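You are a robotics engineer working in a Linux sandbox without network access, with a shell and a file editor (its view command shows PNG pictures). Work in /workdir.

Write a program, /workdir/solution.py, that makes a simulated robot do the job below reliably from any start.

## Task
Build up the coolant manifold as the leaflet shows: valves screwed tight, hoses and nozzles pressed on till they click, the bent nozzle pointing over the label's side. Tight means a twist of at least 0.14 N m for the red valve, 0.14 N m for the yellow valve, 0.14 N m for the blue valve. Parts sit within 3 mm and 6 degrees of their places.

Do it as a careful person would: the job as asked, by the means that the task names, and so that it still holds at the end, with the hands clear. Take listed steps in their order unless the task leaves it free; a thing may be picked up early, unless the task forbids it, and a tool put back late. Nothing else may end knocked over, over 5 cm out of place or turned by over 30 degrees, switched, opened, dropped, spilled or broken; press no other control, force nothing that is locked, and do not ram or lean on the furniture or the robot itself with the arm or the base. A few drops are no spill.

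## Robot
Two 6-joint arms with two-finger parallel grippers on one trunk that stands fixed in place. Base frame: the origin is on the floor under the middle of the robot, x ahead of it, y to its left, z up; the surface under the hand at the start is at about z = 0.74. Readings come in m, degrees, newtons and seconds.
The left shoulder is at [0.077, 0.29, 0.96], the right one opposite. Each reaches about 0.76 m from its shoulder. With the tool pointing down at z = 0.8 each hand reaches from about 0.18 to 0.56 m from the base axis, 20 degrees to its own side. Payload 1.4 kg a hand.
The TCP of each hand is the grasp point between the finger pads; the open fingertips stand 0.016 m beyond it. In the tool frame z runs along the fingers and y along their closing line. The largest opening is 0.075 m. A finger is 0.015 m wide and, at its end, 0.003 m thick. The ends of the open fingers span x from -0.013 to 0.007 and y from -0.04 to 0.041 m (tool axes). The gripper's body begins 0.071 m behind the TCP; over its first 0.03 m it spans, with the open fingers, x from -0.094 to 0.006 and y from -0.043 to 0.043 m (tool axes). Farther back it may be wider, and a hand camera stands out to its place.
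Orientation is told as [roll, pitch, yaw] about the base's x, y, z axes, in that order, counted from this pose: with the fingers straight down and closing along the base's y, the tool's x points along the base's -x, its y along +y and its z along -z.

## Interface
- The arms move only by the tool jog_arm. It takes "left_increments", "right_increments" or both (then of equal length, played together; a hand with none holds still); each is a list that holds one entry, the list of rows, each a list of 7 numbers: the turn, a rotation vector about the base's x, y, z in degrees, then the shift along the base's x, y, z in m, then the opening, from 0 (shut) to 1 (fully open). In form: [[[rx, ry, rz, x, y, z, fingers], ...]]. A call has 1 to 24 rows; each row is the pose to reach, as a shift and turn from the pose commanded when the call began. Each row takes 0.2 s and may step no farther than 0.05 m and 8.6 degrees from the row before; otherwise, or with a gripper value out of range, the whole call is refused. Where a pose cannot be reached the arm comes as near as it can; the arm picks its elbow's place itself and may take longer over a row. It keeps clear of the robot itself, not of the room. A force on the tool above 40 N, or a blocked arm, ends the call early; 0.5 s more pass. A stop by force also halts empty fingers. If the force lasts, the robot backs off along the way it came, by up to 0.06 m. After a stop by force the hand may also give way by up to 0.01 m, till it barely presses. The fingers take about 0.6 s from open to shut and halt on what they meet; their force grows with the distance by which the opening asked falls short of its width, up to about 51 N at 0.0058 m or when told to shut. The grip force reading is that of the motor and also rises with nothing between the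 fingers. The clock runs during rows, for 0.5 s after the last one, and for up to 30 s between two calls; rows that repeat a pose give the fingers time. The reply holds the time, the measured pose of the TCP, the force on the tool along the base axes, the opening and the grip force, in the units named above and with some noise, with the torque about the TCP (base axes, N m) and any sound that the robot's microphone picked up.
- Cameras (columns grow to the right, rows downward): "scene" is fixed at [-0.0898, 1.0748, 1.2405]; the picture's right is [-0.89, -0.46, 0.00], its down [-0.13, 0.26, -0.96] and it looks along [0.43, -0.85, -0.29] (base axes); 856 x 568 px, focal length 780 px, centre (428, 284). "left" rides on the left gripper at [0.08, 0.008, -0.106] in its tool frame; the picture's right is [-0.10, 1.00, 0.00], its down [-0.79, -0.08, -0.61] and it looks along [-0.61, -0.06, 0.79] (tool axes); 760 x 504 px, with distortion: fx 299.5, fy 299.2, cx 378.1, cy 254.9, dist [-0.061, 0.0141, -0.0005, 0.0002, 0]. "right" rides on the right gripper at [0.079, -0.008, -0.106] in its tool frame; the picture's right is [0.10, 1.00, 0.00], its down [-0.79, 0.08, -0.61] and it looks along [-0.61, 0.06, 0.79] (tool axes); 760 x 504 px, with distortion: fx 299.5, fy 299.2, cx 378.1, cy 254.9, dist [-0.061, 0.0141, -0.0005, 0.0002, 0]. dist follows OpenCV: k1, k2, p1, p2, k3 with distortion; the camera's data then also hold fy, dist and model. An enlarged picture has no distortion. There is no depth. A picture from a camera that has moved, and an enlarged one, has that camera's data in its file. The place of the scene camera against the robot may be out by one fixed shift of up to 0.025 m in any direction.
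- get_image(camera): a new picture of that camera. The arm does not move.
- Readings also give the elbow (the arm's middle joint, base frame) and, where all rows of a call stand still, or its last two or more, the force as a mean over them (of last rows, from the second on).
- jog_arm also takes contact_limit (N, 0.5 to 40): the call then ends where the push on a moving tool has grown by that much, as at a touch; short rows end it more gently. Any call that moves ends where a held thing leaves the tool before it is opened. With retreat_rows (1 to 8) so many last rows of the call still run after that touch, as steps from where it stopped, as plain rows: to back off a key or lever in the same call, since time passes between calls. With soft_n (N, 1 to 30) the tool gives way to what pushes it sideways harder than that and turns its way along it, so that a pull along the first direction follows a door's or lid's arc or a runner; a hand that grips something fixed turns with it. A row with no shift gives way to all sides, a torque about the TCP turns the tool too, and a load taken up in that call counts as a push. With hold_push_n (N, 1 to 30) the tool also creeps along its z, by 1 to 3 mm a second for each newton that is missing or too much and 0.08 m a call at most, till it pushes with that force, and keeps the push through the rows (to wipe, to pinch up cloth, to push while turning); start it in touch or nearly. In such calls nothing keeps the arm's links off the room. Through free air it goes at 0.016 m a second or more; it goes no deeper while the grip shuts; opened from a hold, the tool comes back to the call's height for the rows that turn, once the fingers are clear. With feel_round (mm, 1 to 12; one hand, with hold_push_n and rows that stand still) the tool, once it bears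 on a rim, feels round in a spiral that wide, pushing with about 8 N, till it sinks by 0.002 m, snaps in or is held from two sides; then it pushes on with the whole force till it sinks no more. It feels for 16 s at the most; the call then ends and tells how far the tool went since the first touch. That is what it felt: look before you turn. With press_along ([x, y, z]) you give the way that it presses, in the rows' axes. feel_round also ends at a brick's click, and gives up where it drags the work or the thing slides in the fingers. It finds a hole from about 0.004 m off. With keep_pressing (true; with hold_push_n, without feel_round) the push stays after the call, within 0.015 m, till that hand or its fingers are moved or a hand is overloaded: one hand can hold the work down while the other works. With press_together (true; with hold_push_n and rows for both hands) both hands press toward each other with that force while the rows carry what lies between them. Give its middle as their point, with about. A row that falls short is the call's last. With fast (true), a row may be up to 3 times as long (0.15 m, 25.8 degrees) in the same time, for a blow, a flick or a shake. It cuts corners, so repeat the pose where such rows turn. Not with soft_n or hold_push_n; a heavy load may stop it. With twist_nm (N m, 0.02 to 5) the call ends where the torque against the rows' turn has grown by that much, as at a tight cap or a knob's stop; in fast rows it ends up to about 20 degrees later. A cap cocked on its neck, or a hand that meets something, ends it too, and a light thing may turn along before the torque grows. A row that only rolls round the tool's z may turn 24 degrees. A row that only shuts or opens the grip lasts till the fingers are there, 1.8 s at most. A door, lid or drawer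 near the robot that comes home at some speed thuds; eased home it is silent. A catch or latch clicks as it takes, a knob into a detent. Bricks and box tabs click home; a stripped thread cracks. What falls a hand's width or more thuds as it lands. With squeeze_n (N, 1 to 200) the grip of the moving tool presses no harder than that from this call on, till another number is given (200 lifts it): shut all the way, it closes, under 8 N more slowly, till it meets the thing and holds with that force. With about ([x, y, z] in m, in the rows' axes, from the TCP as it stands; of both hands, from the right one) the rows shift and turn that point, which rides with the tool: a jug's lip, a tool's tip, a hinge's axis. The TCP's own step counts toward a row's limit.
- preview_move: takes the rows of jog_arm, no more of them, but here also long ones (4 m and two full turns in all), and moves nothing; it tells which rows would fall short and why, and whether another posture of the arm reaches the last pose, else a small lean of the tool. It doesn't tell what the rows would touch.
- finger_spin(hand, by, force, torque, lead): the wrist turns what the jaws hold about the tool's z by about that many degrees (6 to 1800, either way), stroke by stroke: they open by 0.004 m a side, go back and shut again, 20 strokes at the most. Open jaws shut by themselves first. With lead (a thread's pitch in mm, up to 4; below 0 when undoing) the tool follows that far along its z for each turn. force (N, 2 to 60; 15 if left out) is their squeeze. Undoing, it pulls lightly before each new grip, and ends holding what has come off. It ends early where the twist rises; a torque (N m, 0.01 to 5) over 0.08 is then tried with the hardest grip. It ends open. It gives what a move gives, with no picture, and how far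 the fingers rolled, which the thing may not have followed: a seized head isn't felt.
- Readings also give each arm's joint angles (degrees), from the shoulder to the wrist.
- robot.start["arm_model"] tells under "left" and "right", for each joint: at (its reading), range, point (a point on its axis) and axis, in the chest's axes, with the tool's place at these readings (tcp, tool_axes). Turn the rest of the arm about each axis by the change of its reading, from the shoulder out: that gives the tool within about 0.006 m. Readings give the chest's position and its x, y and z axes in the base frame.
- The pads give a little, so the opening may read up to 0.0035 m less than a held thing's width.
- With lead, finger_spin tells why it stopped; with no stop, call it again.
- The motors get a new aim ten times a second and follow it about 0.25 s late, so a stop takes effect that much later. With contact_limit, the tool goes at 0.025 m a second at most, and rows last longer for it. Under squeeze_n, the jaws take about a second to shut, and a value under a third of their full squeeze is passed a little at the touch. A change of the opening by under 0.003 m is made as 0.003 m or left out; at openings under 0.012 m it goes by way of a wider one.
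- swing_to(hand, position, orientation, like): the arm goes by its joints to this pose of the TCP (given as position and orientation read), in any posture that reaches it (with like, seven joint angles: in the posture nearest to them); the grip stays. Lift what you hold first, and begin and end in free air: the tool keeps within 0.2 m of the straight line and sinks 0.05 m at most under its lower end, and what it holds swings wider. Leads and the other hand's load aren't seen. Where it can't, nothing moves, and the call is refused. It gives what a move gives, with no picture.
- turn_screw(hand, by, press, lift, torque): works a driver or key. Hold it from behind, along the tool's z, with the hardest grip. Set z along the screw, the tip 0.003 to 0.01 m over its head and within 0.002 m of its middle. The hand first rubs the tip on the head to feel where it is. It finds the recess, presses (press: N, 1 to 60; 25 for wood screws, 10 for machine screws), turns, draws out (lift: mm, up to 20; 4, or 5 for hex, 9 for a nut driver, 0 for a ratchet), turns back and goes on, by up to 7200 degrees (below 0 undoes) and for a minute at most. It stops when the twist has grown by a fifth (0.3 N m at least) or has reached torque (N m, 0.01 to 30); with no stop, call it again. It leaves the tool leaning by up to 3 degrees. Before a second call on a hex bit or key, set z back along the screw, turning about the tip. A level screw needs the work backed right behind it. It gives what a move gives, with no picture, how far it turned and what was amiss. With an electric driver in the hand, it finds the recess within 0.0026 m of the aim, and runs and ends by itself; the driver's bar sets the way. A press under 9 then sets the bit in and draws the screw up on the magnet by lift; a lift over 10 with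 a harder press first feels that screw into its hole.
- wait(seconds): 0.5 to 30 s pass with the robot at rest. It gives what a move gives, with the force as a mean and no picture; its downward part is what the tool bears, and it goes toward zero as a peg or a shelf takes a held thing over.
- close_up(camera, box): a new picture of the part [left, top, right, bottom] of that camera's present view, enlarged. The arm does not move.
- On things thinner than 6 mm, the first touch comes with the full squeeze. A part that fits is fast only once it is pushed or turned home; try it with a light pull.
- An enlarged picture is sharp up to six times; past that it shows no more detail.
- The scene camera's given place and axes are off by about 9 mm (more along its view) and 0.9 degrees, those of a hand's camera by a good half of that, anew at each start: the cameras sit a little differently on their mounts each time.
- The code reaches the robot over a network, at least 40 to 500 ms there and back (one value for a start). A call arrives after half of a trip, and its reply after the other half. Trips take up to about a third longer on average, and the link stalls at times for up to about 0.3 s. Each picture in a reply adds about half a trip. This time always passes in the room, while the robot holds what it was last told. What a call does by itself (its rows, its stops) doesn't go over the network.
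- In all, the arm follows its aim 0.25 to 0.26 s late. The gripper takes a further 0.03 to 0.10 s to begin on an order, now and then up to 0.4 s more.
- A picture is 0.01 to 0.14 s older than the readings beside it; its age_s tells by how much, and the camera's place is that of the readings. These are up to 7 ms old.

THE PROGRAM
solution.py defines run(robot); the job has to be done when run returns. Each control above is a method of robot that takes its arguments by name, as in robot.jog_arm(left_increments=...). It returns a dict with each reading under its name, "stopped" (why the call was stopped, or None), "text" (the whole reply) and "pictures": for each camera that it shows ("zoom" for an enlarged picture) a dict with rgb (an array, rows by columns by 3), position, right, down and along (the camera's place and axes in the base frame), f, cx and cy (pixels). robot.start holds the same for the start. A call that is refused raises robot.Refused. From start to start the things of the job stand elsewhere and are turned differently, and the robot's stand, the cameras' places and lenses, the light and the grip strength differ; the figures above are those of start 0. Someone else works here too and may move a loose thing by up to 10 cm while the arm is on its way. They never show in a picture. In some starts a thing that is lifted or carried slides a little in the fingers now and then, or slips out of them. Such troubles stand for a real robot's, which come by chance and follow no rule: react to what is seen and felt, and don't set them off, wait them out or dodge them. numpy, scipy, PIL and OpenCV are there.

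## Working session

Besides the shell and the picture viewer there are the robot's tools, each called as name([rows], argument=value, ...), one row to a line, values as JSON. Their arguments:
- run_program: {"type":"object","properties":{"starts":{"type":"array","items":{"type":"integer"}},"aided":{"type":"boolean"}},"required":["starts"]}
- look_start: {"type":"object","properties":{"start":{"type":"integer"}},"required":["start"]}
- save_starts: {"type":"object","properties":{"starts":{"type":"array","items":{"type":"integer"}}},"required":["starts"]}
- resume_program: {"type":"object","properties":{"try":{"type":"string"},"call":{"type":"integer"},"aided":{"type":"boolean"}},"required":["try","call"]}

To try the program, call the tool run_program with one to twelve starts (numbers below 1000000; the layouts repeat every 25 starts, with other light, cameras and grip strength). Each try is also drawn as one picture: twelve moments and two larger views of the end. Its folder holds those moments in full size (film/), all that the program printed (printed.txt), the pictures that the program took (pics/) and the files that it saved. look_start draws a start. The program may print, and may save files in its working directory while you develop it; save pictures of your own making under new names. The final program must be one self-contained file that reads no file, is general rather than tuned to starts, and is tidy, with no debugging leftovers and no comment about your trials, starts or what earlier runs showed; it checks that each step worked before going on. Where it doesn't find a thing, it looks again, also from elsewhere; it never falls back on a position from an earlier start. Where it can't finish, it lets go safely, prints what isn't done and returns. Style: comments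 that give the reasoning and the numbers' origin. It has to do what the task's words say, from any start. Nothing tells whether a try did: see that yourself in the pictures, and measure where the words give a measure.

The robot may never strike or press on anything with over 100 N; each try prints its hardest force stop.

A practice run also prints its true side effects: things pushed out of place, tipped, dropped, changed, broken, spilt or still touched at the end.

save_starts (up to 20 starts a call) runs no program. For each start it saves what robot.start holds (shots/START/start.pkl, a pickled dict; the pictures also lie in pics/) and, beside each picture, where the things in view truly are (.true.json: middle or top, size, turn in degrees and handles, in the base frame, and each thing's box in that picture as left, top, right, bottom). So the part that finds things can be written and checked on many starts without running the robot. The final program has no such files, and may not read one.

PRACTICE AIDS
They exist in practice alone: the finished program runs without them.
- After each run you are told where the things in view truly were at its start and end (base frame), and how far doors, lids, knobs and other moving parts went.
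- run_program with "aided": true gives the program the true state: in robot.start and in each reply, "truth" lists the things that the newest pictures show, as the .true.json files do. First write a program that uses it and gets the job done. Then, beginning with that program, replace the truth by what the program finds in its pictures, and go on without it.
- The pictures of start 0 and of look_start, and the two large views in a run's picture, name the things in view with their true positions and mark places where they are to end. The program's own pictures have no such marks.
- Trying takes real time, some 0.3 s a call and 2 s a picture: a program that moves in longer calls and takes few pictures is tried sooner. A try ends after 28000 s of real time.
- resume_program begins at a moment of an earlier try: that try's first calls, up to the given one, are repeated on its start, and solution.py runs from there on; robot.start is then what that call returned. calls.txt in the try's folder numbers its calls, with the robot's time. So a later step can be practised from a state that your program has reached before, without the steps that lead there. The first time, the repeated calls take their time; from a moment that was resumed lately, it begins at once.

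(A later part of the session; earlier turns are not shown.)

View /tmp/m.png

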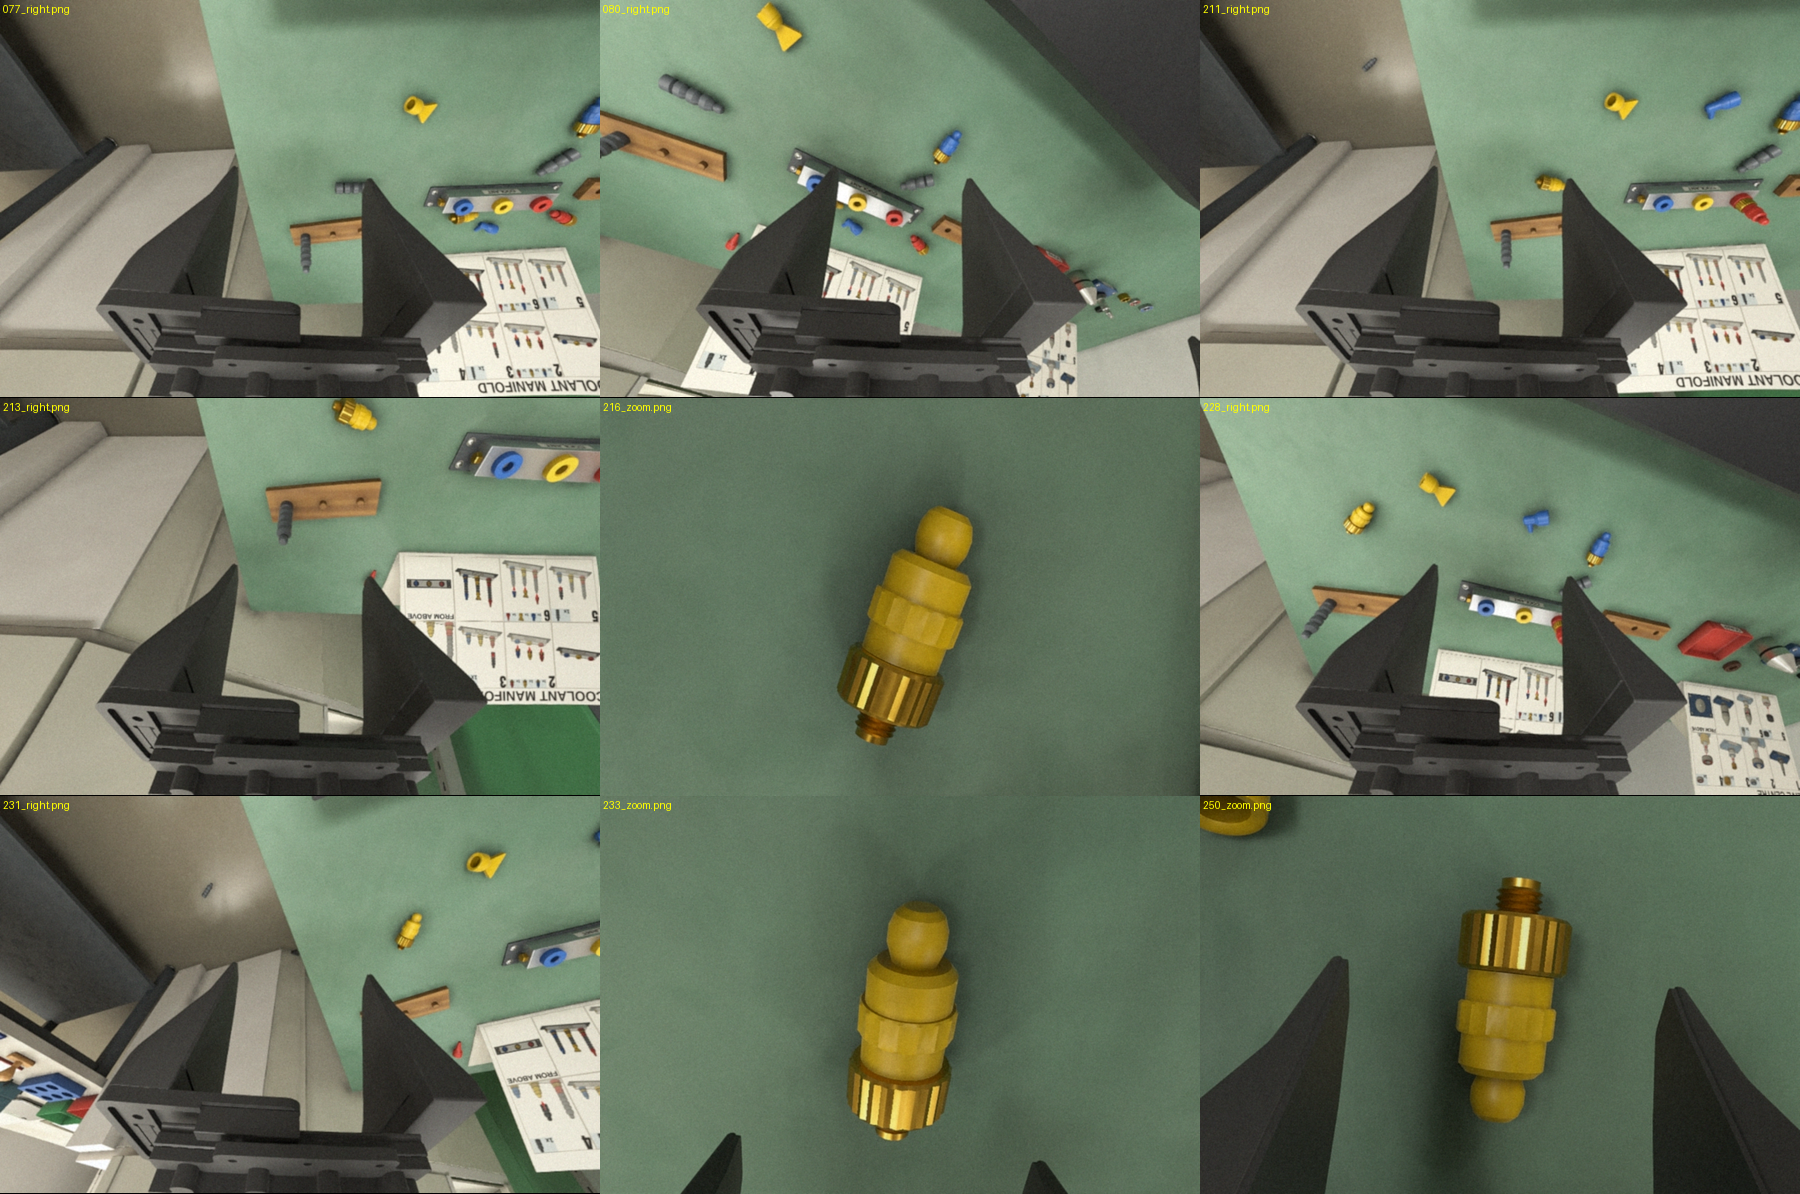

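```bash
cd /workdir/dev; wc -l kin.py vis.py shapes.py core.py calib.py parts.py world.py plan.py job.py hands.py; sed -n 1,330p job.py
```

```text
   178 kin.py
   239 vis.py
    67 shapes.py
   338 core.py
   133 calib.py
   276 parts.py
   225 world.py
   410 plan.py
   407 job.py
   530 hands.py
  2803 total
from plan import *
#BEGIN

# ---- Looking -------------------------------------------------------------------------------------------------------------

# Out to the side and high up, clear of the bench and of the other arm's work (left arm; the right one is mirrored).
PARK = np.array([35.0, 0.0, 100.0, 70.0, 0.0, 0.0])
# Places, headings and leans of the left hand from which its half of the bench shows in overlapping pictures. They lie
# 0.2 m or more over the bench, and short of the leaflets at the back.
SURVEY = [((0.25, 0.40, 0.97), 10, 0), ((0.44, 0.38, 1.00), 5, 16), ((0.54, 0.30, 1.02), 0, 30),
          ((0.50, 0.07, 1.01), -15, 31), ((0.40, 0.06, 0.97), -10, 14), ((0.28, 0.08, 0.96), -25, 0)]
# What is not found is sought again with those places shifted, and the headings turned, by these amounts.
ELSEWHERE = [((0, 0, 0), 0), ((-0.02, 0.07, 0.01), 15), ((-0.04, -0.05, 0.02), -15)]
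RING_POINTS = np.vstack([points for points, _ in RINGS])


def reaches(view, X, *first):
    """How far (pixels) to seek edges in each round of a fit: these millimetres first, then ever less."""
    return [max(3, round(mm * view.f[0] / X[2, 3] / 1000)) for mm in (*first, 2, 1.2, 0.7, 0.4, 0)]


def align(view, hidden, body, X):
    """Fit something that stands about where X has it, starting both there and from where its colours match best."""
    starts = X, Patch(view, X[:3, 3], hidden).match(body, X, 6)[1]
    return max((fit(view, hidden, body, start, spread(0.8, 0.003), reaches(view, X, 3), X) for start in starts),
               key=lambda tried: tried[2])


def mouth_turn(view, X):
    """A spout that points at the camera hardly shows in the outline, but its mouth does: a dark spot 4.8 mm across in
    the blue. Gives the turn from X that this spot tells, or 0 if it is not in sight."""
    blue = view.map('blue') > 0.5
    _, labels, stats, centres = cv2.connectedComponentsWithStats((~blue).astype(np.uint8), connectivity=4)
    eye, per_mm = inv(X), view.f[0] / X[2, 3] / 1000
    for k in np.flatnonzero((stats[:, 4] > 4 * per_mm ** 2) & (stats[:, 4] < 35 * per_mm ** 2)):
        ray = eye[:3, :3] @ view.ray(centres[k])
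        x, y, _ = 1000 * eye[:3, 3] + ray * (SPOUT_HEIGHT - 1000 * eye[2, 3]) / ray[2]
        if abs(np.hypot(x, y) - SPOUT_LENGTH) < 4 and view.rgb[labels == k, 2].mean() < 0.6 * view.rgb[blue, 2].mean():
            return np.degrees(np.arctan2(-y, -x))
    return 0.0


def viewpoints(arm, attempt):
    side, (shift, turn) = SIDE[arm.hand], ELSEWHERE[attempt % len(ELSEWHERE)]
    return [pose(aiming((heading + turn) * side, lean), np.add(p, shift) * [1, side, 1]) for p, heading, lean in SURVEY]


class Eyes:
    """Moving the arms about the bench, and measuring with their cameras."""

    def __init__(self, robot):
        self.latest = dict(robot.start)
        self.arms = []
        self.arms += [Arm(robot, hand, self.latest, self.arms) for hand in SIDE]
        self.calibration = Calibration(self.arms)
        self.world = World(self.calibration)
        self.last_seen, self.lost, self.fast = {}, set(KINDS), set()
        # For each part, how often it has been laid aside, missed or found too hard to take, sought, and sought in vain.
        self.laid, self.missed, self.sought, self.vain = (dict.fromkeys(KINDS, 0) for _ in range(4))

    def route(self, arm, q):
        """A way to q with room for the hand and its load; empty fingers may be anywhere between shut and open."""
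        balls = [padded(hand_balls(gap)) for gap in ([arm.gap] if arm.load else {0.01, arm.gap, arm.opening * 0.075})]
        return self.world.route(arm, q, np.vstack(balls + ([balls_of(arm.load, arm.hold)] if arm.load else [])))

    def park(self, arm):
        home = PARK * [SIDE[arm.hand], 1, 1, 1, 1, 1]
        if np.abs(arm.q - home).max() > 12:
            arm.follow(self.route(arm, home) if self.calibration.place is not None else [home])

    def travel(self, arm, T, hold=2):
        """Go to this pose round all that is known to be in the way, with the other arm parked. A part is carried at 0.15 m
        a second, so that it won't roll far if it slips. Friction leaves a free arm under 10 mm short; one that stays 20 mm
        off after three goes has met something."""
        self.park(self.arms[arm is self.arms[0]])
        q = arm.joints(T)
        for metres, degrees in ((0.007, 2), (0.012, 3.5), (0.02, 6)):
            arm.follow(self.route(arm, q), hold=hold, step=0.03 if arm.load else 0.045)
            self.check_load(arm)
            if near(arm.tool, arm.fk(q), metres, degrees):
                return
            note('travel missed', arm.q - q, arm.force)
            arm.anchored = False
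        self.world.blocked.append(T)
        arm.follow(self.world.rise(arm, arm.q, hand_balls(arm.gap)))
        raise Trouble('the %s arm does not get through' % arm.hand)

    def check_load(self, arm):
        """Every part is 6 mm thick or more wherever it is held, so shut fingers are empty."""
        if arm.load and arm.gap < 0.003:
            kind, arm.load = arm.load, None
            self.last_seen[kind] = arm.tool[:3, 3]
            self.lose(kind, 'is not in the fingers')

    def lose(self, kind, how):
        """The part has to be sought; till it is found, its old place still counts as taken."""
        self.lost.add(kind)
        self.fast.discard(kind)
        self.laid[kind] = 0
        raise Trouble('the %s %s' % (kind.name, how))

    def calibrate(self, arm):
        """Five enlarged pictures of the rings, from postures as unlike each other as can be, which tells the joints' errors
        apart. They are picked from random ones that keep the hand 0.19 m over the bench."""
        rng, n = np.random.default_rng(0), 4000
        R = (turned(UP, rng.uniform(-80, 80, n)) @ turned([1.0, 0, 0], rng.uniform(-35, 35, n))
             @ turned([0, -1.0, 0], rng.uniform(-10, 60, n)) @ DOWN)
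        camera = self.world.manifold[:3, 3] + 0.035 * UP - (R @ unit([-0.25, 0, 1])) * rng.uniform(0.24, 0.34, (n, 1))
        T = pose(R, camera - R @ arm.mount[:3, 3])
        q, margin = arm.ik(T)
        q = q[(margin > 12) & (q[:, 2] > 45) & (T[:, 2, 3] > 0.93) & (camera[:, 2] > 0.92) & (T[:, 0, 3] > 0.27)]
        used = [sighting[0] for sighting in self.calibration.sightings[arm]] + [arm.q]
        for _ in range(5):
            used.append(q[norm(q[:, None] - np.array(used), axis=2).min(1).argmax()])
        for q in sorted(used[-5:], key=lambda q: q[5]):
            arm.follow([q], hold=3)
            border = 0.03 if len(self.calibration.sightings[arm]) < 3 else 0.015
            view = arm.look(apply(self.world.manifold, RING_POINTS), border)
            rings = find_rings(view)
            if rings:
                self.calibration.add(view, *rings)

    def overlook(self, arm, attempt):
        """Pictures of this arm's half of the bench; those that show the rings go into the calibration."""
        self.park(self.arms[arm is self.arms[0]])
        views = []
        for T in viewpoints(arm, attempt):
            arm.follow([ik(arm.hand, T)[0]], hold=3)
            views.append(arm.look())
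            rings = find_rings(views[-1])
            if rings:
                self.calibration.add(views[-1], *rings)
        arm.tips = find_tips(views)
        return views

    def survey(self):
        """Each arm looks over its half of the bench and measures its own errors; then the parts and all else are mapped."""
        views, waiting = [], list(self.arms)
        self.park(self.arms[0])
        for attempt, arm in itertools.product(range(len(ELSEWHERE)), self.arms):
            if arm in waiting:
                views += self.overlook(arm, attempt)
                if self.calibration.place is not None:
                    self.calibrate(arm)
                if len(self.calibration.sightings[arm]) >= 4:
                    waiting.remove(arm)
        if waiting:
            raise Trouble('the %s hand\'s camera does not find the manifold' % waiting[0].hand)
        self.take_stock(views)

    def fixed_mask(self, view, pixels=2):
        """The pixels of the manifold and of what is built on it."""
        return grown(silhouette(view, self.world.fixed_body(), inv(view.camera) @ self.world.manifold), pixels)

    def note_place(self, kind, T):
        """Enter where a part is: standing on its seat, or loose. One that leans there by over 8 degrees counts as loose."""
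        world, own = self.world, inv(self.world.manifold) @ T
        for places in (world.loose, world.placed):
            places.pop(kind, None)
        if norm(own[:3, 3] - resting(kind)[:3, 3]) < 0.009 and own[2, 2] > 0.99:
            world.placed[kind] = resting(kind, turn_of(own))
        else:
            world.loose[kind] = T
        self.last_seen[kind] = apply(T, kind.middle)
        self.lost.discard(kind)
        self.vain[kind] = 0

    def take_stock(self, views):
        """Find the parts; whatever else hides the bench is clutter."""
        for kind, seen in find_parts([(view, view.hidden | self.fixed_mask(view)) for view in views]).items():
            self.note_place(kind, seen.pose)
        for view in views:
            known = self.fixed_mask(view, 0)
            for kind, T in self.world.loose.items():
                known |= silhouette(view, kind.body, inv(view.camera) @ T)
            self.world.clutter.add(view, grown(known, 3) | grown(view.hidden, 3))

    def blind(self, view, kind):
        """The pixels that tell nothing about a loose part: those of the hand and of the manifold, but for where the part's
        colours show in front of a piece of the manifold that has other colours. Brass and yellow look alike, the inlet
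        is brass, and the manifold is dark grey but for the top of its block."""
        X, fixed = inv(view.camera) @ self.world.manifold, self.fixed_mask(view)
        per_mm, colours = view.f[0] / norm(X[:3, 3]) / 1000, {colour for _, colour in kind.body if colour}
        shows = np.maximum.reduce([evidence(view, colour) for colour in colours]) > 0.5
        if kind.family == 'hose':
            top = block([-16, 16], [-102, 102], [BLOCK_TOP]), None
            shows &= silhouette(view, [top] + [piece for piece in self.world.fixed_body() if piece[1]], X) > 0
        colours |= {'brass', 'yellow'} if colours & {'brass', 'yellow'} else set()
        alike = [piece for piece in self.world.fixed_body() + [(INLET, 'brass')] if piece[1] in colours]
        alike = grown(silhouette(view, alike, X), 2 * per_mm)
        speck = np.ones((round(3 * per_mm) + 1,) * 2, np.uint8)
        own = cv2.morphologyEx((shows > alike).astype(np.uint8), cv2.MORPH_OPEN, speck)
        return view.hidden | (fixed & (alike | (grown(own, 2 + 3 * per_mm) == 0)))

    def lies_at(self, kind, seen):
        """Whether a reading is of the place where this part is known to lie; parts are 22 mm thick."""
        known = kind in self.world.loose and kind not in self.lost
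        return known and norm(apply(self.world.loose[kind], kind.middle) - seen.middle) < 0.018

    def namesakes(self, seen):
        """The other parts of that colour that are known to lie where this reading is."""
        return [other for other in KINDS if other is not seen.kind and other.colour == seen.kind.colour
                and self.lies_at(other, seen)]

    def astray(self, kind, view):
        """Readings of a part that may lie any way up, and on or against something; with the pixels that were left out."""
        hidden = self.blind(view, kind)
        for other, T in self.world.loose.items():
            if other.colour == kind.colour and other not in self.lost:
                hidden |= grown(silhouette(view, other.body, inv(view.camera) @ T), 3)
        return [seen for uv in spots(view, kind.colour, hidden, anywhere=True)
                for seen in identify(view, uv, [kind], hidden, TABLE + 0.028) if seen.good], hidden

    def seek(self, kind, pictures):
        """The best readings of a lost part as these pictures come in; it may also have stayed on its seat. A reading counts
        a quarter more where that part is known to lie. A plain way of lying takes two pictures; an odd one has to be a
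        quarter better, and takes pictures from both hands."""
        alike = [other for other in KINDS if other.colour == kind.colour and other not in self.world.built]
        seats = [self.world.manifold @ resting(kind, turn) for turn in range(0, 1 if kind.round else 360, 30)]
        plain, plain_views, odd, odd_views = [], [], [], []
        for view in pictures:
            plain_views.append((view, view.hidden | self.fixed_mask(view)))
            plain += readings(*plain_views[-1], alike) + on_seat(*plain_views[-1], kind, seats)
            more, hidden = self.astray(kind, view)
            odd_views.append((view, hidden))
            odd = sorted(odd, key=lambda seen: -seen.support)[:4] + more
            show('search', view, [(kind.body, seen.X) for seen in more], hidden)
            for seen in plain:
                seen.compare(plain_views)
                seen.support *= 1.25 if self.lies_at(seen.kind, seen) else 1
            for seen in odd:
                seen.plumb(odd_views)
                seen.support /= 1.25
            # Shaded steel can pass for a hose, but no part lies inside the manifold.
            possible = [seen for seen in plain + odd if distance_to(self.world.solids(KINDS), seen.middle) > 0]
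            best = assign([seen for seen in possible if seen.good or seen.kind is not kind], alike).get(kind)
            if best and len(plain_views) > (len(SURVEY) if best in odd else 1):
                yield best

    def tour(self, spot, attempt):
        """Pictures of the whole bench, those that show this spot best first."""
        for arm in sorted(self.arms, key=lambda arm: -SIDE[arm.hand] * spot[1]):
            arm.opening = 1.0
            poses = [shifted(T, 0.03 * UP) for T in viewpoints(arm, attempt)]
            for T in sorted(poses, key=lambda T: -unit(apply(inv(T @ arm.mount), spot)) @ unit([0, -0.25, 1])):
                self.travel(arm, T, hold=3)
                yield arm.look()

    def search(self, kind):
        """Look for a part that is not where it was, each time from other places. It takes a reading that explains half a
        nozzle's pixels (80); only after a round in vain may that be where another part was thought to lie."""
        spot = self.last_seen.setdefault(kind, self.world.manifold[:3, 3])
        self.sought[kind] += 1
        for seen in self.seek(kind, self.tour(spot, self.sought[kind] - 1)):
            if seen.support > 80 and (self.vain[kind] or not self.namesakes(seen)):
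                note('found', kind.name, 1000 * seen.middle, 1000 * (seen.middle - spot), np.round([seen.cover, seen.edges, seen.support], 2), 'tilt', round(np.degrees(np.arccos(seen.pose[2, 2]))))
                self.lost.update(self.namesakes(seen))
                self.note_place(kind, seen.pose)
                return self.world.clutter.forget(apply(seen.pose, kind.points))
        self.vain[kind] += 1
        raise Trouble('the %s is nowhere to be seen' % kind.name)

    def recheck(self, view, kind):
        """The best reading of a loose part in a picture of its place, or None if that is hidden, and the share of it that
        is in view. A part that neither lies nor stands on the bench has a less sure height."""
        T = self.world.loose[kind]
        X, level = inv(view.camera) @ T, apply(T, kind.middle)[2]
        raised, middle = level > TABLE + 0.018 and (T[2, 2] < 0.95 or T[2, 3] > TABLE + 0.025), apply(X, kind.middle)
        hidden = self.blind(view, kind) if raised else view.hidden | self.fixed_mask(view)
        for other, place in self.world.loose.items():
            Y = inv(view.camera) @ place
            if other is not kind and other not in self.lost and (
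                    other.colour == kind.colour or apply(Y, other.middle)[2] < middle[2] - 0.025):
                hidden |= silhouette(view, other.body, Y)
        patch, uv = Patch(view, middle, hidden), view.project(middle)
        visible = patch.judge(kind.body, X)[2]
        if visible < 0.25:
            return None, visible
        degrees, metres = (10, 0.006) if raised else ([4, 4, 10], [0.005, 0.005, 0.0025])
        starts = X, patch.slide(kind, T, 10)[1]
        seen = max((refine(kind, view, start, hidden, degrees, metres, 5) for start in starts), key=lambda seen: seen.merit)

        def best(*others):
            return max(seen, *others, refine(seen.kind, view, seen.X, hidden, 12, first=5), key=lambda seen: seen.merit)

        # After a poor fit, and for a nozzle that may have rocked over, all ways of lying get their chance. A hose that fits
        # none of them may be another one, lying there; failing that, the part may lean on something.
        if min(seen.cover, seen.edges) < 0.7 or not (kind.round or raised):
            seen = best(*identify(view, uv, [kind], hidden))
        if seen.edges < 0.65 and kind in HOSES:
            rivals = identify(view, uv, [hose for hose in HOSES if hose is not kind and hose in self.world.loose], hidden)
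            seen = best(*[rival for rival in rivals if min(rival.edges, rival.visible) > 0.75 and is_lying(rival.pose)])
        if min(seen.cover, seen.edges) < 0.7 and seen.kind is kind:
            note('doubt', np.round([seen.cover, seen.edges, seen.visible], 2))
            seen = best(*identify(view, uv, [kind], hidden, max(level, TABLE + 0.017)))
        show('sight', view, [(seen.kind.body, seen.X)], hidden)
        return seen, visible

    def sight(self, arm, kind):
        """Measure a loose part in an enlarged picture of where it should be; gives whether that worked. If its place is in
        plain view and the part is not there, someone has moved it, or it has rolled."""
        T = self.world.loose[kind]
        seen, visible = self.recheck(arm.look(apply(T, kind.points), 0.018), kind)
        if not seen:
            note('sight', kind.name, 'hidden')
            return False
        note('sight', kind.name, seen.good, np.round([seen.cover, seen.edges, seen.visible], 2), np.round(1000 * (seen.middle - apply(T, kind.middle)), 1), 'tilt', round(np.degrees(np.arccos(seen.pose[2, 2]))), 'z', round(1000 * seen.middle[2], 1))
        if seen.good and not self.namesakes(seen):
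            self.note_place(seen.kind, seen.pose)
            if seen.kind is not kind:
                del self.world.loose[kind]
                self.lose(kind, 'has been mixed up with the ' + seen.kind.name)
        elif visible > 0.5:
            self.lose(kind, 'is not where it was')
        return seen.good

    def feel(self, arm, view, hidden=0, again=False):
        """Measure how the part sits in the fingers, which hold its axis in the plane midway between them. The first
        picture, over the plain bench, is the surest; later ones only follow a slide or a turn between the pads."""
        kind, H = arm.load, arm.hold
        if not again:
            into_plane = Rotation.align_vectors([H[:3, 2] * [1, 0, 1]], [H[:3, 2]])[0].as_matrix()
            H = pose(into_plane @ H[:3, :3], H[:3, 3] * [1, 0, 1])
        across, pad, zero = H[1, :3], apply(inv(H), [PAD, 0, 0.004]), np.zeros(3)
        depth = np.cross(across, UP)
        # Its freedoms, per degree and mm: a turn between the pads, about its axis and out of their plane; three shifts.
        ways = np.array([np.radians(np.r_[axis, np.cross(pad, axis)]) for axis in (across, UP, depth)]
                        + [np.r_[zero, axis] / 1000 for axis in (UP, depth, across)])
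        free = np.array([1, 0.01 if kind.round else 1, 1, 1, 1, 1])
        wide, narrow = free * [5, 6, 1, 3, 3, 0.7], free * [1.5, 0.5, 0.03, 2, 0.15, 0.02]
```

```bash
cd /workdir/dev; cat plan.py
```

```text
from world import *
#BEGIN

# ---- Choosing grasps -----------------------------------------------------------------------------------------------------

# Choices are made by cost. Each term is scaled to be about 1 where it is a nuisance and 10 where it gets risky.

# From the shapes: how deep a part sits in what takes it (a valve's thread, a socket over its ball), how far over that
# it rests when merely set on, and the thread's pitch, which is a valve's descent over its turns.
DEPTHS = {'valve': 0.009, 'hose': 0.0122, 'nozzle': 0.0122}
RESTS = {'valve': 0.005, 'hose': 0.001, 'nozzle': 0.007}
PITCH = 0.0015
# Heights (mm) along a part at which it is a plain cylinder; the first is the best for fitting it.
HOLDS = {'valve': (40, 17), 'hose': (20.5, 36.5, 8, 52.5, 68.5), 'nozzle': (8.5, 6.5)}
# For work from above: the heights of a valve's body, of a hose's second link and of a nozzle's socket, and gaps that
# leave 9 mm to each side of a standing part, or 15 mm on the way to it.
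TOP_HOLDS = {'valve': 0.040, 'hose': 0.0365, 'nozzle': 0.010}
VALVE_GAP, TOP_GAP, WIDE_GAP = 0.042, 0.040, 0.052
# The middle of the pads along the tool's x, and the fingertips' corners, from the spans that the task gives.
PAD = -0.003
TIP_CORNERS = np.array([[x, side, 0.016] for x in (-0.011, 0.006) for side in (-1, 1)])
# The leans at which a part can be held for fitting; beyond 85 degrees the camera would meet the bench.
LEANS = np.arange(15, 86, 5.0)
COLUMNS = [list(column) for column in zip(VALVES, HOSES, NOZZLES)]


def holds_of(kind):
    """The heights at which this part can be held; its last 15 mm are the ball."""
    return [height / 1000 for height in HOLDS[kind.family] if height < kind.length * 1000 - 15]


def column_of(kind):
    return next(column for column in COLUMNS if kind in column)


def seat_of(kind):
    """Where the part belongs, in the manifold's frame."""
    column = column_of(kind)
    below = column[:column.index(kind)]
    height = sum(part.length - DEPTHS[part.family] for part in below) - DEPTHS[kind.family]
    return pose(p=PORTS[column[0].colour] + height * UP)


def resting(kind, turn=0.0):
    """Where the part stands before it is fast."""
    return shifted(seat_of(kind) @ about_z(turn), RESTS[kind.family] * UP)


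def is_lying(T):
    """Whether a part's axis is nearer to level than to upright."""
    return abs(T[2, 2]) < 0.7


def grasp(heading, lean, height, depth=0.005, across=PAD):
    """The tool's pose in a part's frame when the axis, at this height, lies this deep between the pads. At a lean of 0 the
    fingers point along the part toward its foot; at 90 they point across it, with the camera toward the foot."""
    R = aiming(heading, lean)
    return pose(R, np.multiply.outer(height, UP) - R @ [across, 0, depth])


def balls_of(kind, H):
    """A part at H in the tool frame, as balls along its axis."""
    z = np.linspace(0.009, kind.length - 0.007, 6)
    radii = 0.014 if kind.family == 'valve' else 0.011, 0.012, 0.008 if kind.round else 0.018
    return np.c_[apply(H, np.outer(z, UP)), np.interp(z / kind.length, [0, 0.6, 1], radii)]


def margin_of(arm, tool):
    """The margin to the joints' limits at these tool poses and 45 mm over them, from where the hand comes down."""
    return np.minimum(arm.ik(tool)[1], arm.ik(shifted(tool, 0.045 * UP))[1])


def lowest_corner(tool, gap):
    """The height of the fingertips' lowest corner, with the pads this far apart (the tips are 3.3 mm thick)."""
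    half = np.broadcast_to(gap / 2 + 0.0033, tool.shape[:-2])
    corners = TIP_CORNERS * np.stack([np.ones_like(half), half, np.ones_like(half)], -1)[..., None, :]
    return tool[..., 2, 3] + np.einsum('...ij,...j->...i', corners, tool[..., 2, :3]).min(-1)


def way_in(tool):
    """The way to come in between the fingers: as near to the vertical as the plane midway between them allows."""
    closing = tool[..., :3, 1]
    return unit(UP - closing * closing[..., 2:])


def way_out(tool):
    """The way to take open fingers off a standing part: upward and back along themselves."""
    return unit(UP - tool[..., :3, 2])


def pinches(kind, G):
    """Whether a finger would meet the fan's blade or the bent nozzle's spout before it meets the socket, whose radius is 11
    mm. The points (mm) are their outermost ones."""
    if kind.round:
        return np.zeros(len(G), bool)
    points = ([[x, s * y, z] for x in (-3, 3) for s in (-1, 1) for y, z in ((11.5, 32), (13.5, 36), (16, 40), (15.6, 43))]
              if kind.colour == 'yellow' else [[-x, y, z] for x in (12, 17, 21.7) for y in (-4, 4) for z in (26, 33)])
    P = apply(inv(G), np.array(points) / 1000) * 1000
    covered = (P[..., 2] < 17) & (P[..., 0] < 7) & (P[..., 0] > -12 - (16 - P[..., 2]) * 83 / 87)
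    return (covered & (np.abs(P[..., 1]) > 10.7)).any(1)


class Choice:
    """One of the grasps, by an arm. The fingers come down from over to tool, opened to gap, and shut to width at this
    height on the part's axis; as they shut, the part swings round to the pose gripped. A drag goes on by pull."""

    def __init__(self, cost, arm, gap, grasps, k):
        self.cost, self.arm, self.gap = cost, arm, gap
        self.width, self.height, self.pull = grasps.width[k], grasps.height[k], grasps.pull[k]
        self.tool, self.gripped = grasps.T @ grasps.G[k], grasps.T @ grasps.swing[k]
        top = apply(grasps.T, grasps.kind.points)[:, 2].max()
        self.over = shifted(self.tool, max(0.045, top + 0.02 - lowest_corner(self.tool, gap)) * UP)


def cheapest(choices):
    return min((choice for choice in choices if choice), key=lambda choice: choice.cost, default=None)


class Grasps:
    """Ways to take a part at pose T. The fingers close across its axis or, on a short lying part, end to end. They may
    come slanted, one lower than the other, or skewed to the part, which then swings into line as they shut."""

    def __init__(self, kind, T, skews=(0,)):
        self.kind, self.T = kind, T
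        down = -T[2, :3]
        self.floor, lying = apply(T, kind.points)[:, 2].min(), is_lying(T)
        below = np.degrees(np.arctan2(down[1], down[0]))
        if lying:
            tilt, flip, lean, height, skew = grid(range(-42, 43, 6), (0, 1), range(45, 156, 5), holds_of(kind), skews)
            heading, lean = below + tilt + 180 * flip, lean * (1 - 2 * flip)
        else:
            heading, lean, height, skew = grid(range(0, 360, 10), range(-20, 71, 5), holds_of(kind), [0])
        G = grasp(heading, lean, height, 0.004)
        width = np.where((kind.family == 'valve') & (height < 0.024), 0.0278, 0.022)
        # End to end, a part has to leave 10 mm of the 75 mm opening. Such grasps are marked by having no lean.
        if lying and kind.length < 0.065:
            roll, yaw, slope, flip = grid(range(-50, 51, 5), (-10, 0, 10), (-10, 0, 10), (-90, 90))
            R = aiming(below + roll, 90) @ turned(UP, flip + yaw) @ turned([1.0, 0, 0], slope)
            G = np.concatenate([G, pose(R, kind.middle - R @ [0.0, 0, 0.004])])
            width, lean, height, skew = (np.r_[old, np.full(len(R), new)] for old, new in (
                (width, kind.length), (lean, np.nan), (height, kind.length / 2), (skew, 0)))
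        # Back off along the fingers till their tips, once shut, just clear the bench; they must still pass the axis.
        tool = T @ G
        back = np.maximum(0, (self.floor + 0.0008 - lowest_corner(tool, width)) / np.maximum(-tool[:, 2, 2], 0.05))
        G[:, :3, 3] -= G[:, :3, 2] * back[:, None]
        sine, cosine = np.abs(np.sin(np.radians(lean))), np.abs(np.cos(np.radians(lean)))
        overlap = np.where(np.isnan(lean), 0.014 - back, (0.012 - back) * sine + 0.008 * cosine)
        keep = (overlap > 0.001) & (tool[:, 2, 2] < -0.3) & (np.isnan(lean) | ~pinches(kind, G))
        keep &= (skew == 0) | (np.abs(height - kind.length / 2) < 0.016)
        self.lean, self.height, self.width, skew = lean[keep], height[keep], width[keep], skew[keep]
        middle = pose(p=np.outer(self.height, UP))
        self.swing = middle @ pose(turned(down, skew)) @ inv(middle)
        self.G, self.pull = self.swing @ G[keep], np.zeros((len(skew), 3))
        self.span = (self.width + 0.024 * np.abs(np.sin(np.radians(skew)))) / np.cos(np.radians(skew))
        slant = np.degrees(np.arcsin(np.abs(tool[keep, 2, 1]))) * lying
        self.shallow = 8 * ramp(overlap[keep], 0.007, 0.001) ** 2
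        # The jet's point, 6 mm across and down on the bench, gives a finger little to push against.
        self.cost = 0.02 * slant ** 2 + self.shallow + (16 if kind is NOZZLES[0] else 8) * np.isnan(self.lean)
        self.cost += (0.012 if kind.family == 'nozzle' else 0.005) * skew ** 2 + (skew != 0)
        if not lying and kind.family == 'nozzle':
            self.cost += 0.3 * np.abs(self.lean - 15)

    def best(self, world, arm, extra):
        """The cheapest of these grasps for this arm, or None. Room is dear to work out, so that is done in the order of the
        other costs. The fingers get 14 mm of play round the part or, in a tight place, 8 mm."""
        tool = self.T @ self.G
        margin = margin_of(arm, tool)
        cost = np.where(margin > 1.5, self.cost + extra + 12 * ramp(margin, 14, 1.5) ** 2, np.inf)
        cost += 10 * sum(near(tool, T, 0.15, 25) for T in world.blocked)
        order, best = np.argsort(cost)[:np.isfinite(cost).sum()], None
        for batch in np.array_split(order, 1 + len(order) // 60):
            if not len(batch) or best and cost[batch[0]] > best.cost:
                break
            for span, (play, penalty) in itertools.product(set(self.span[batch]), ((0.014, 0.0), (0.008, 4.0))):
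                pick, gap = batch[self.span[batch] == span], min(0.075, span + play)
                balls, way = padded(hand_balls(gap)), way_in(tool[pick])
                sunk = np.maximum(0, self.floor - lowest_corner(tool[pick], gap))
                at = shifted(tool[pick], way * (sunk / way[:, 2])[:, None])
                rooms = [world.clearance(arm, shifted(at, lift), balls, [self.kind], floor=False)
                         for lift in (0, 0.02 * way, 0.05 * UP, 0.1 * UP)]
                room, low = np.min(rooms, 0), (apply(at, balls[:, :3])[..., 2] - balls[:, 3] - self.floor).min(-1)
                penalty += 15 * ramp(room, 0.007, 0.0) ** 2 + 6 * ramp(np.min(rooms[2:], 0), 0.03, 0.005)
                total = np.where((room > 0) & (low > -0.002), cost[pick] + penalty, np.inf)
                if np.isfinite(total.min()):
                    best = cheapest([best, Choice(total.min(), arm, gap, self, pick[total.argmin()])])
        return best


class Drags(Grasps):
    """Ways to draw a lying part nearer: with the hand nearly level, the back of a shut finger is laid on the part.
    A round part rolls along at half the finger's pace, so the pull is under twice what the tip reaches beyond it."""

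    def __init__(self, kind, T, arm):
        self.kind, self.T, self.floor = kind, T, apply(T, kind.points)[:, 2].min()
        out = apply(T, kind.middle) - SHOULDER[arm.hand]
        headings = np.degrees(np.arctan2(out[1], out[0])) + np.arange(-30, 31, 10)
        leans, beyonds = range(40, 73, 4), range(8, 33, 4)
        heading, lean, roll, beyond, self.height = grid(headings, leans, (-90, 90), beyonds, holds_of(kind))
        top = apply(T, np.outer(self.height, UP)) + 0.011 * UP
        R = aiming(heading, lean) @ turned(UP, roll)
        touch = np.c_[0 * beyond - 4, -np.sign(R[:, 2, 1]) * finger_thickness(beyond), 16 - beyond] / 1000
        self.G = inv(T) @ pose(R, top) @ pose(p=-touch)
        self.pull = -unit(R[:, :, 2] * [1, 1, 0]) * (2 * beyond[:, None] - 4) / 1000
        self.swing, self.width, self.span = pose(p=0 * touch), 0 * beyond, 0 * beyond
        self.cost = 0.8 * (32 - beyond) + 100 * np.abs(self.height - 0.45 * kind.length) + 0.05 * np.abs(lean - 60)
        self.cost[lowest_corner(T @ self.G, 0.0) < self.floor + 0.006] = np.inf


def fitting(world, arm, kind, G):
    """For parts held by the grasps G: the cost of this arm's best way to put them on their seat, and their turn then."""
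    seat = world.manifold @ seat_of(kind)
    turns = np.arange(0, 360, 10.0)
    tool = (seat @ about_z(turns))[None] @ G[:, None]
    q, margin = arm.ik(np.stack([tool, shifted(tool, 0.04 * UP)]))
    margin = margin.min(0)
    cost = np.where(margin > 3, 12 * ramp(margin, 18, 3) ** 2 + np.abs(q[0, ..., 4:]) @ [0.05, 0.02], np.inf)
    if not kind.round:
        cost += 0.02 * np.abs(off_turn(kind, turns))
    ok = np.isfinite(cost)
    room = world.clearance(arm, tool[ok], padded(hand_balls(0.036)), column_of(kind))
    cost[ok] += np.where(room > 0.002, 15 * ramp(room, 0.015, 0.002) ** 2, np.inf)
    return cost.min(1), turns[cost.argmin(1)]


def off_turn(kind, turn):
    """How far a nozzle is turned from where it should point; the fan looks the same after half a turn."""
    period = 180 if kind.colour == 'yellow' else 360
    return (turn + period / 2) % period - period / 2


def lean_costs(world, arm, kind, height):
    """The cost of fitting a part that is held at this height, for each of LEANS; 45 degrees both shows and presses well."""
    return fitting(world, arm, kind, grasp(0, LEANS, height))[0] + 0.15 * np.abs(LEANS - 45)


def unlike(tool, aimed):
    """The cost of changing from the grasp over which the hand already stands."""
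    return 0.0 if aimed is None else 0.15 * norm(rotvec(tool[:, :3, :3] @ aimed[:3, :3].T), axis=1)


def plan_any(world, arms, kind, aimed=None):
    """The safest way to take the part at all: near its middle, and so that the hand can lay it flat."""
    grasps = Grasps(kind, world.loose[kind], (-30, -15, 0, 15, 30))
    extra = 60 * np.abs(grasps.height - 0.45 * kind.length) + unlike(grasps.T @ grasps.G, aimed)
    extra += 0.2 * np.fmax(0, np.abs(np.abs(grasps.lean) - 90) - 50)
    return cheapest(grasps.best(world, arm, extra) for arm in arms)


def plan_drag(world, arms, kind, aimed=None):
    """The best way to draw a lying part toward the robot, with room for the hand and for the part all the way."""
    choices, middle = [], apply(world.loose[kind], kind.middle)
    for arm in arms if is_lying(world.loose[kind]) else ():
        drags = Drags(kind, world.loose[kind], arm)
        tool, extra = drags.T @ drags.G, np.full(len(drags.G), np.inf)
        ok = arm.ik(tool)[1] > 1.5
        room = world.clearance(arm, shifted(tool[ok], drags.pull[ok]), padded(hand_balls(0.0)), [kind], floor=False)
        room = np.minimum(room, world.distance(middle + drags.pull[ok], [kind]) - 0.008)
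        extra[ok] = np.where(room > 0, 15 * ramp(room, 0.01, 0.0) ** 2, np.inf)
        choices.append(drags.best(world, arm, extra + unlike(tool, aimed)))
    return cheapest(choices)


def plan_direct(world, arms, kind, aimed=None):
    """The best way to take the part so that the same hand can fit it, with its camera on the socket's side."""
    grasps, choices = Grasps(kind, world.loose[kind]), []
    for arm in arms:
        extra = np.full(len(grasps.G), np.inf)
        for height in set(grasps.height[grasps.lean > 0]):
            if kind.family != 'valve' or height > 0.024:
                costs = lean_costs(world, arm, kind, height) + 150 * abs(height - HOLDS[kind.family][0] / 1000)
                for lean, cost in zip(LEANS, costs):
                    extra[(grasps.lean == lean) & (grasps.height == height)] = cost
        # Fingertips that stand out over 5 mm below the part would meet what it goes onto.
        extra[lowest_corner(grasps.G, grasps.width) < -0.0052] = np.inf
        choices.append(grasps.best(world, arm, extra + grasps.shallow + unlike(grasps.T @ grasps.G, aimed)))
    return cheapest(choices)


def in_sight(world, arm, tool, kind, T, without):
    """For each tool pose, the share of the axis of a part at T that nothing hides from the hand's camera."""
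    eye = (tool @ arm.mount)[:, None, None, :3, 3]
    axis = apply(T, np.outer(np.linspace(0.1, 0.9, 5) * kind.length, UP))
    rays = axis + (eye - axis) * np.linspace(0.06, 0.9, 22)[:, None, None]
    return ramp(world.distance(rays, without).min(1), -0.003, 0.005).mean(1)


def plan_outlook(world, kind, choice):
    """The pose and gap from which to look at a part: over the grasp, where the errors are those of the grasp, unless
    from there the part is hidden, seen end on or has the manifold behind it. The fingers open, to be out of the picture."""
    arm, T, over, gap = choice.arm, world.loose[kind], choice.over, min(0.075, choice.gap + 0.025)
    turn, lift, upright = grid((0, -20, 20, -40, 40, -70, 70), (0, 0.04, 0.08), (0, 0.5, 1))
    middle, raising = apply(T, kind.middle), Rotation.align_vectors([-UP], [over[:3, 2]])[0].as_rotvec(degrees=True)
    tool = pose(turned(UP, turn) @ turned(raising, upright), middle + np.outer(lift, UP)) @ shifted(over, -middle)
    sight = middle - (tool @ arm.mount)[:, :3, 3]
    behind = middle + sight * (TABLE + 0.002 - middle[2]) / np.minimum(sight[:, 2:], -0.01)
    cost = 0.01 * np.abs(turn) + 8 * lift + 0.02 * upright * norm(raising)
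    cost += 3 * ramp(in_sight(world, arm, tool, kind, T, [kind]), 0.7, 0)
    cost += 2 * ramp(distance_to(world.solids(KINDS), behind), 0.008, -0.005)
    cost += 2 * ramp(np.abs(unit(sight) @ T[:3, 2]), 0.85, 0.97)
    room = world.clearance(arm, tool, padded(hand_balls(gap)))
    cost += np.where((arm.ik(tool)[1] > 1) & (room > 0.008), 1.5 * ramp(room, 0.02, 0.008), np.inf)
    return (tool[cost.argmin()], gap) if np.isfinite(cost.min()) else (over, choice.gap)


def settled(kind, T):
    """How a part comes to lie that is let go of at T."""
    across, middle = unit(np.cross(UP, T[:3, 2])), apply(T, kind.middle)
    middle[2] = kind.height
    tipping = rot(across * (kind.tilt - np.degrees(np.arccos(T[2, 2]))))
    return pose(tipping @ T[:3, :3], middle) @ pose(p=-kind.middle)


def plan_laying(world, arms, arm, kind, H, pitch):
    """Where to let go of a part that this arm holds at H, pitched so far from how it will lie, so that it can then be taken
    for fitting: its pose, or None. The places lie between the robot and the manifold, where both arms reach well."""
    x, y, heading = grid(np.arange(0.27, 0.44, 0.03), np.arange(-0.32, 0.33, 0.04), np.arange(0, 360, 15))
    centred = pose(turned(UP, heading) @ rot([0, kind.tilt, 0]), np.c_[x, y, np.full_like(x, TABLE + 0.011)])
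    lying = centred @ pose(p=-kind.middle)
    height, later = HOLDS[kind.family][0] / 1000, np.full(len(x), 60.0)
    for other in arms:
        for lean, cost in zip(LEANS, lean_costs(world, other, kind, height)):
            if lean > kind.tilt - 42 and np.isfinite(cost):
                tool = lying @ grasp(0, lean, height)
                later = np.minimum(later, cost + 40 * ramp(margin_of(other, tool), 25, 0) ** 2)
    room = world.distance(apply(lying, np.outer(np.linspace(0, kind.length, 4), UP)), [kind]).min(1)
    ports = norm(lying[:, None, :2, 3] - apply(world.manifold, list(PORTS.values()))[:, :2], axis=2).min(1)
    later += np.where(room > 0.025, 15 * ramp(room, 0.07, 0.025) + 8 * ramp(ports, 0.18, 0.1), np.inf)
    later += 10 * norm(lying[:, :2, 3] - arm.tool[:2, 3], axis=1)
    # A hose may roll straight on for 0.2 m, and should then still be in reach: beyond x = 0.2 and within y = 0.45.
    rolled = 0.2 * np.abs(lying[:, 1::-1, 2])
    later += 8 * (kind in HOSES) * ramp(np.maximum(0.2 - x + rolled[:, 0], np.abs(y) + rolled[:, 1] - 0.45), 0, 0.1)
    # Of the rolls about its axis, those that leave the fingers level and upright; a nozzle rocks back from 30 degrees.
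    rolls = np.arange(0, 360, 15.0)
    rests = np.array(kind.rolls if kind.colour == 'blue' else (0, 180))
    rock = 0 * rolls if kind.round else np.abs((rolls[:, None] - rests + 180) % 360 - 180).min(1)
    T = (centred @ pose(rot([0, pitch, 0])) @ pose(p=-kind.middle))[:, None] @ about_z(rolls)
    tool = T @ inv(H)
    # The part comes down till it or an opening finger meets the bench; in the second case it has a little way to fall.
    foot = apply(T[0], kind.points)[..., 2].min(1)
    lift = TABLE - np.minimum(foot, lowest_corner(tool[0], arm.gap + 0.008))
    T, tool, fall = shifted(T, np.outer(lift, UP)), shifted(tool, np.outer(lift, UP)), foot + lift - TABLE
    margin = margin_of(arm, tool)
    cost = later[:, None] + 0.01 * rock ** 2 + 1500 * fall + 20 * (1 + tool[..., 2, 2]) + 12 * ramp(margin, 14, 3) ** 2
    balls = padded(hand_balls(min(0.075, arm.gap + 0.02)))
    low = (apply(tool[0], balls[:, :3])[..., 2] - balls[:, 3])[:, balls[:, 2] < -0.02].min(1)
    cost[(margin < 3) | (tool[..., 2, 2] > -0.4) | (low < TABLE)] = np.inf
    order = np.argsort(cost, axis=None)[:min(600, np.isfinite(cost).sum())]
    T, tool, cost = T.reshape(-1, 4, 4)[order], tool.reshape(-1, 4, 4)[order], cost.ravel()[order]
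    clear = world.clearance(arm, tool, balls, [kind], floor=False) > 0.008
    # A dozen of the best get the full test.
    T, cost = T[clear][:48:4], cost[clear][:48:4]
    for k, candidate in enumerate(T):
        then = plan_direct(world.supposing(loose={kind: settled(kind, candidate)}), arms, kind)
        cost[k] += then.cost if then else 100
    return T[cost.argmin()] if len(T) else None


def sweeps(world, arm, kind, gap, elbow=0):
    """The unbroken ranges of heading through which this arm can turn about a standing part, with the elbow bent by so
    many degrees or more: (lean, headings, joints)."""
    leans, headings = np.arange(5, 61, 5.0), np.arange(-180, 181, 5.0)
    lean, heading = grid(leans, headings)
    tool = world.manifold @ seat_of(kind) @ grasp(heading, lean, TOP_HOLDS[kind.family])
    q, margin = arm.ik(tool)
    ok = (margin > 7) & (np.abs(q[:, 4]) < 60) & (q[:, 2] > elbow)
    ok[ok] = world.clearance(arm, tool[ok], padded(hand_balls(gap)), column_of(kind)) > 0.004
    for lean, row, joints in zip(leans, ok.reshape(len(leans), -1), q.reshape(len(leans), -1, 6)):
        for first, end in np.flatnonzero(np.diff(np.r_[0, row, 0])).reshape(-1, 2):
            yield lean, headings[first:end], joints[first:end]


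def plan_screwing(world, arms, kind, present):
    """The arm, lean and end headings of the longest stroke, or None; the arm that is there already gets 25 degrees' credit.
    Strokes with a nearly straight elbow are the last resort, as the hand then strays from its readings."""
    for elbow in (50, 0):
        plans = [(headings[-1] - headings[0] - 0.8 * lean + 25 * (arm is present), arm, lean, headings[-1], headings[0])
                 for arm in arms for lean, headings, _ in sweeps(world, arm, kind, VALVE_GAP, elbow) if len(headings) > 6]
        if plans:
            return max(plans, key=lambda plan: plan[0])[1:]
    return None


def plan_pressing(world, arms, kind, turn, present):
    """A grasp from above on a part that stands at this turn, from which it can be turned right (or nearer to that) and
    pressed hard: the arm, lean, heading, and the least and the greatest heading that it may be turned to."""
    plans, needed = [], 0.0 if kind.round else -off_turn(kind, turn)
    for arm in arms:
        for lean, headings, q in sweeps(world, arm, kind, TOP_GAP):
            # At both ends of the turn, the hand needs a way in or out, and a view of the part.
            tool, column = arm.fk(q), column_of(kind)
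            half_out, out = (shifted(tool, far * way_out(tool)) for far in (0.025, 0.055))
            room = np.minimum(world.clearance(arm, half_out, padded(hand_balls(TOP_GAP)), column),
                              world.clearance(arm, out, padded(hand_balls(WIDE_GAP)), column))
            way = 20 * ramp(room, 0.01, -0.005) ** 2 + 20 * ramp(arm.ik(out)[1], 5, -5)
            way += 15 * ramp(in_sight(world, arm, tool, kind, world.manifold @ seat_of(kind), column), 0.6, 0.2)
            # It presses best where it is stiff, and the commands for 26 N have to lie within the joints' limits.
            per_newton, give = yielding(q, np.zeros((len(q), 3)))
            wound = q + 26 * per_newton
            spare = np.minimum(wound - LIMITS[:, 0], LIMITS[:, 1] - wound).min(1)
            pressing = 2 * give + 10 * ramp(spare, 4, -8) + np.abs(q[:, 4:]) @ [0.05, 0.01]
            ends = np.clip(headings + needed, headings[0], headings[-1])
            short = np.abs(ends - headings - needed)
            cost = way + np.interp(ends, headings, way + pressing) + 0.3 * short + 15 * (short > 0.5)
            cost += 6 * (arm is not present) + 0.02 * np.abs(q - arm.q).max(1)
            cost += 4 * ramp(np.minimum(ends - headings[0], headings[-1] - ends), 15, 0)
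            for error in (-8, 8):
                cost[pinches(kind, grasp(headings - turn + error, lean, TOP_HOLDS[kind.family], 0.007))] = np.inf
            plans.append((cost.min(), arm, lean, headings[cost.argmin()], headings[0], headings[-1]))
    best = min(plans, key=lambda plan: plan[0], default=[np.inf])
    return best[1:] if np.isfinite(best[0]) else None
```

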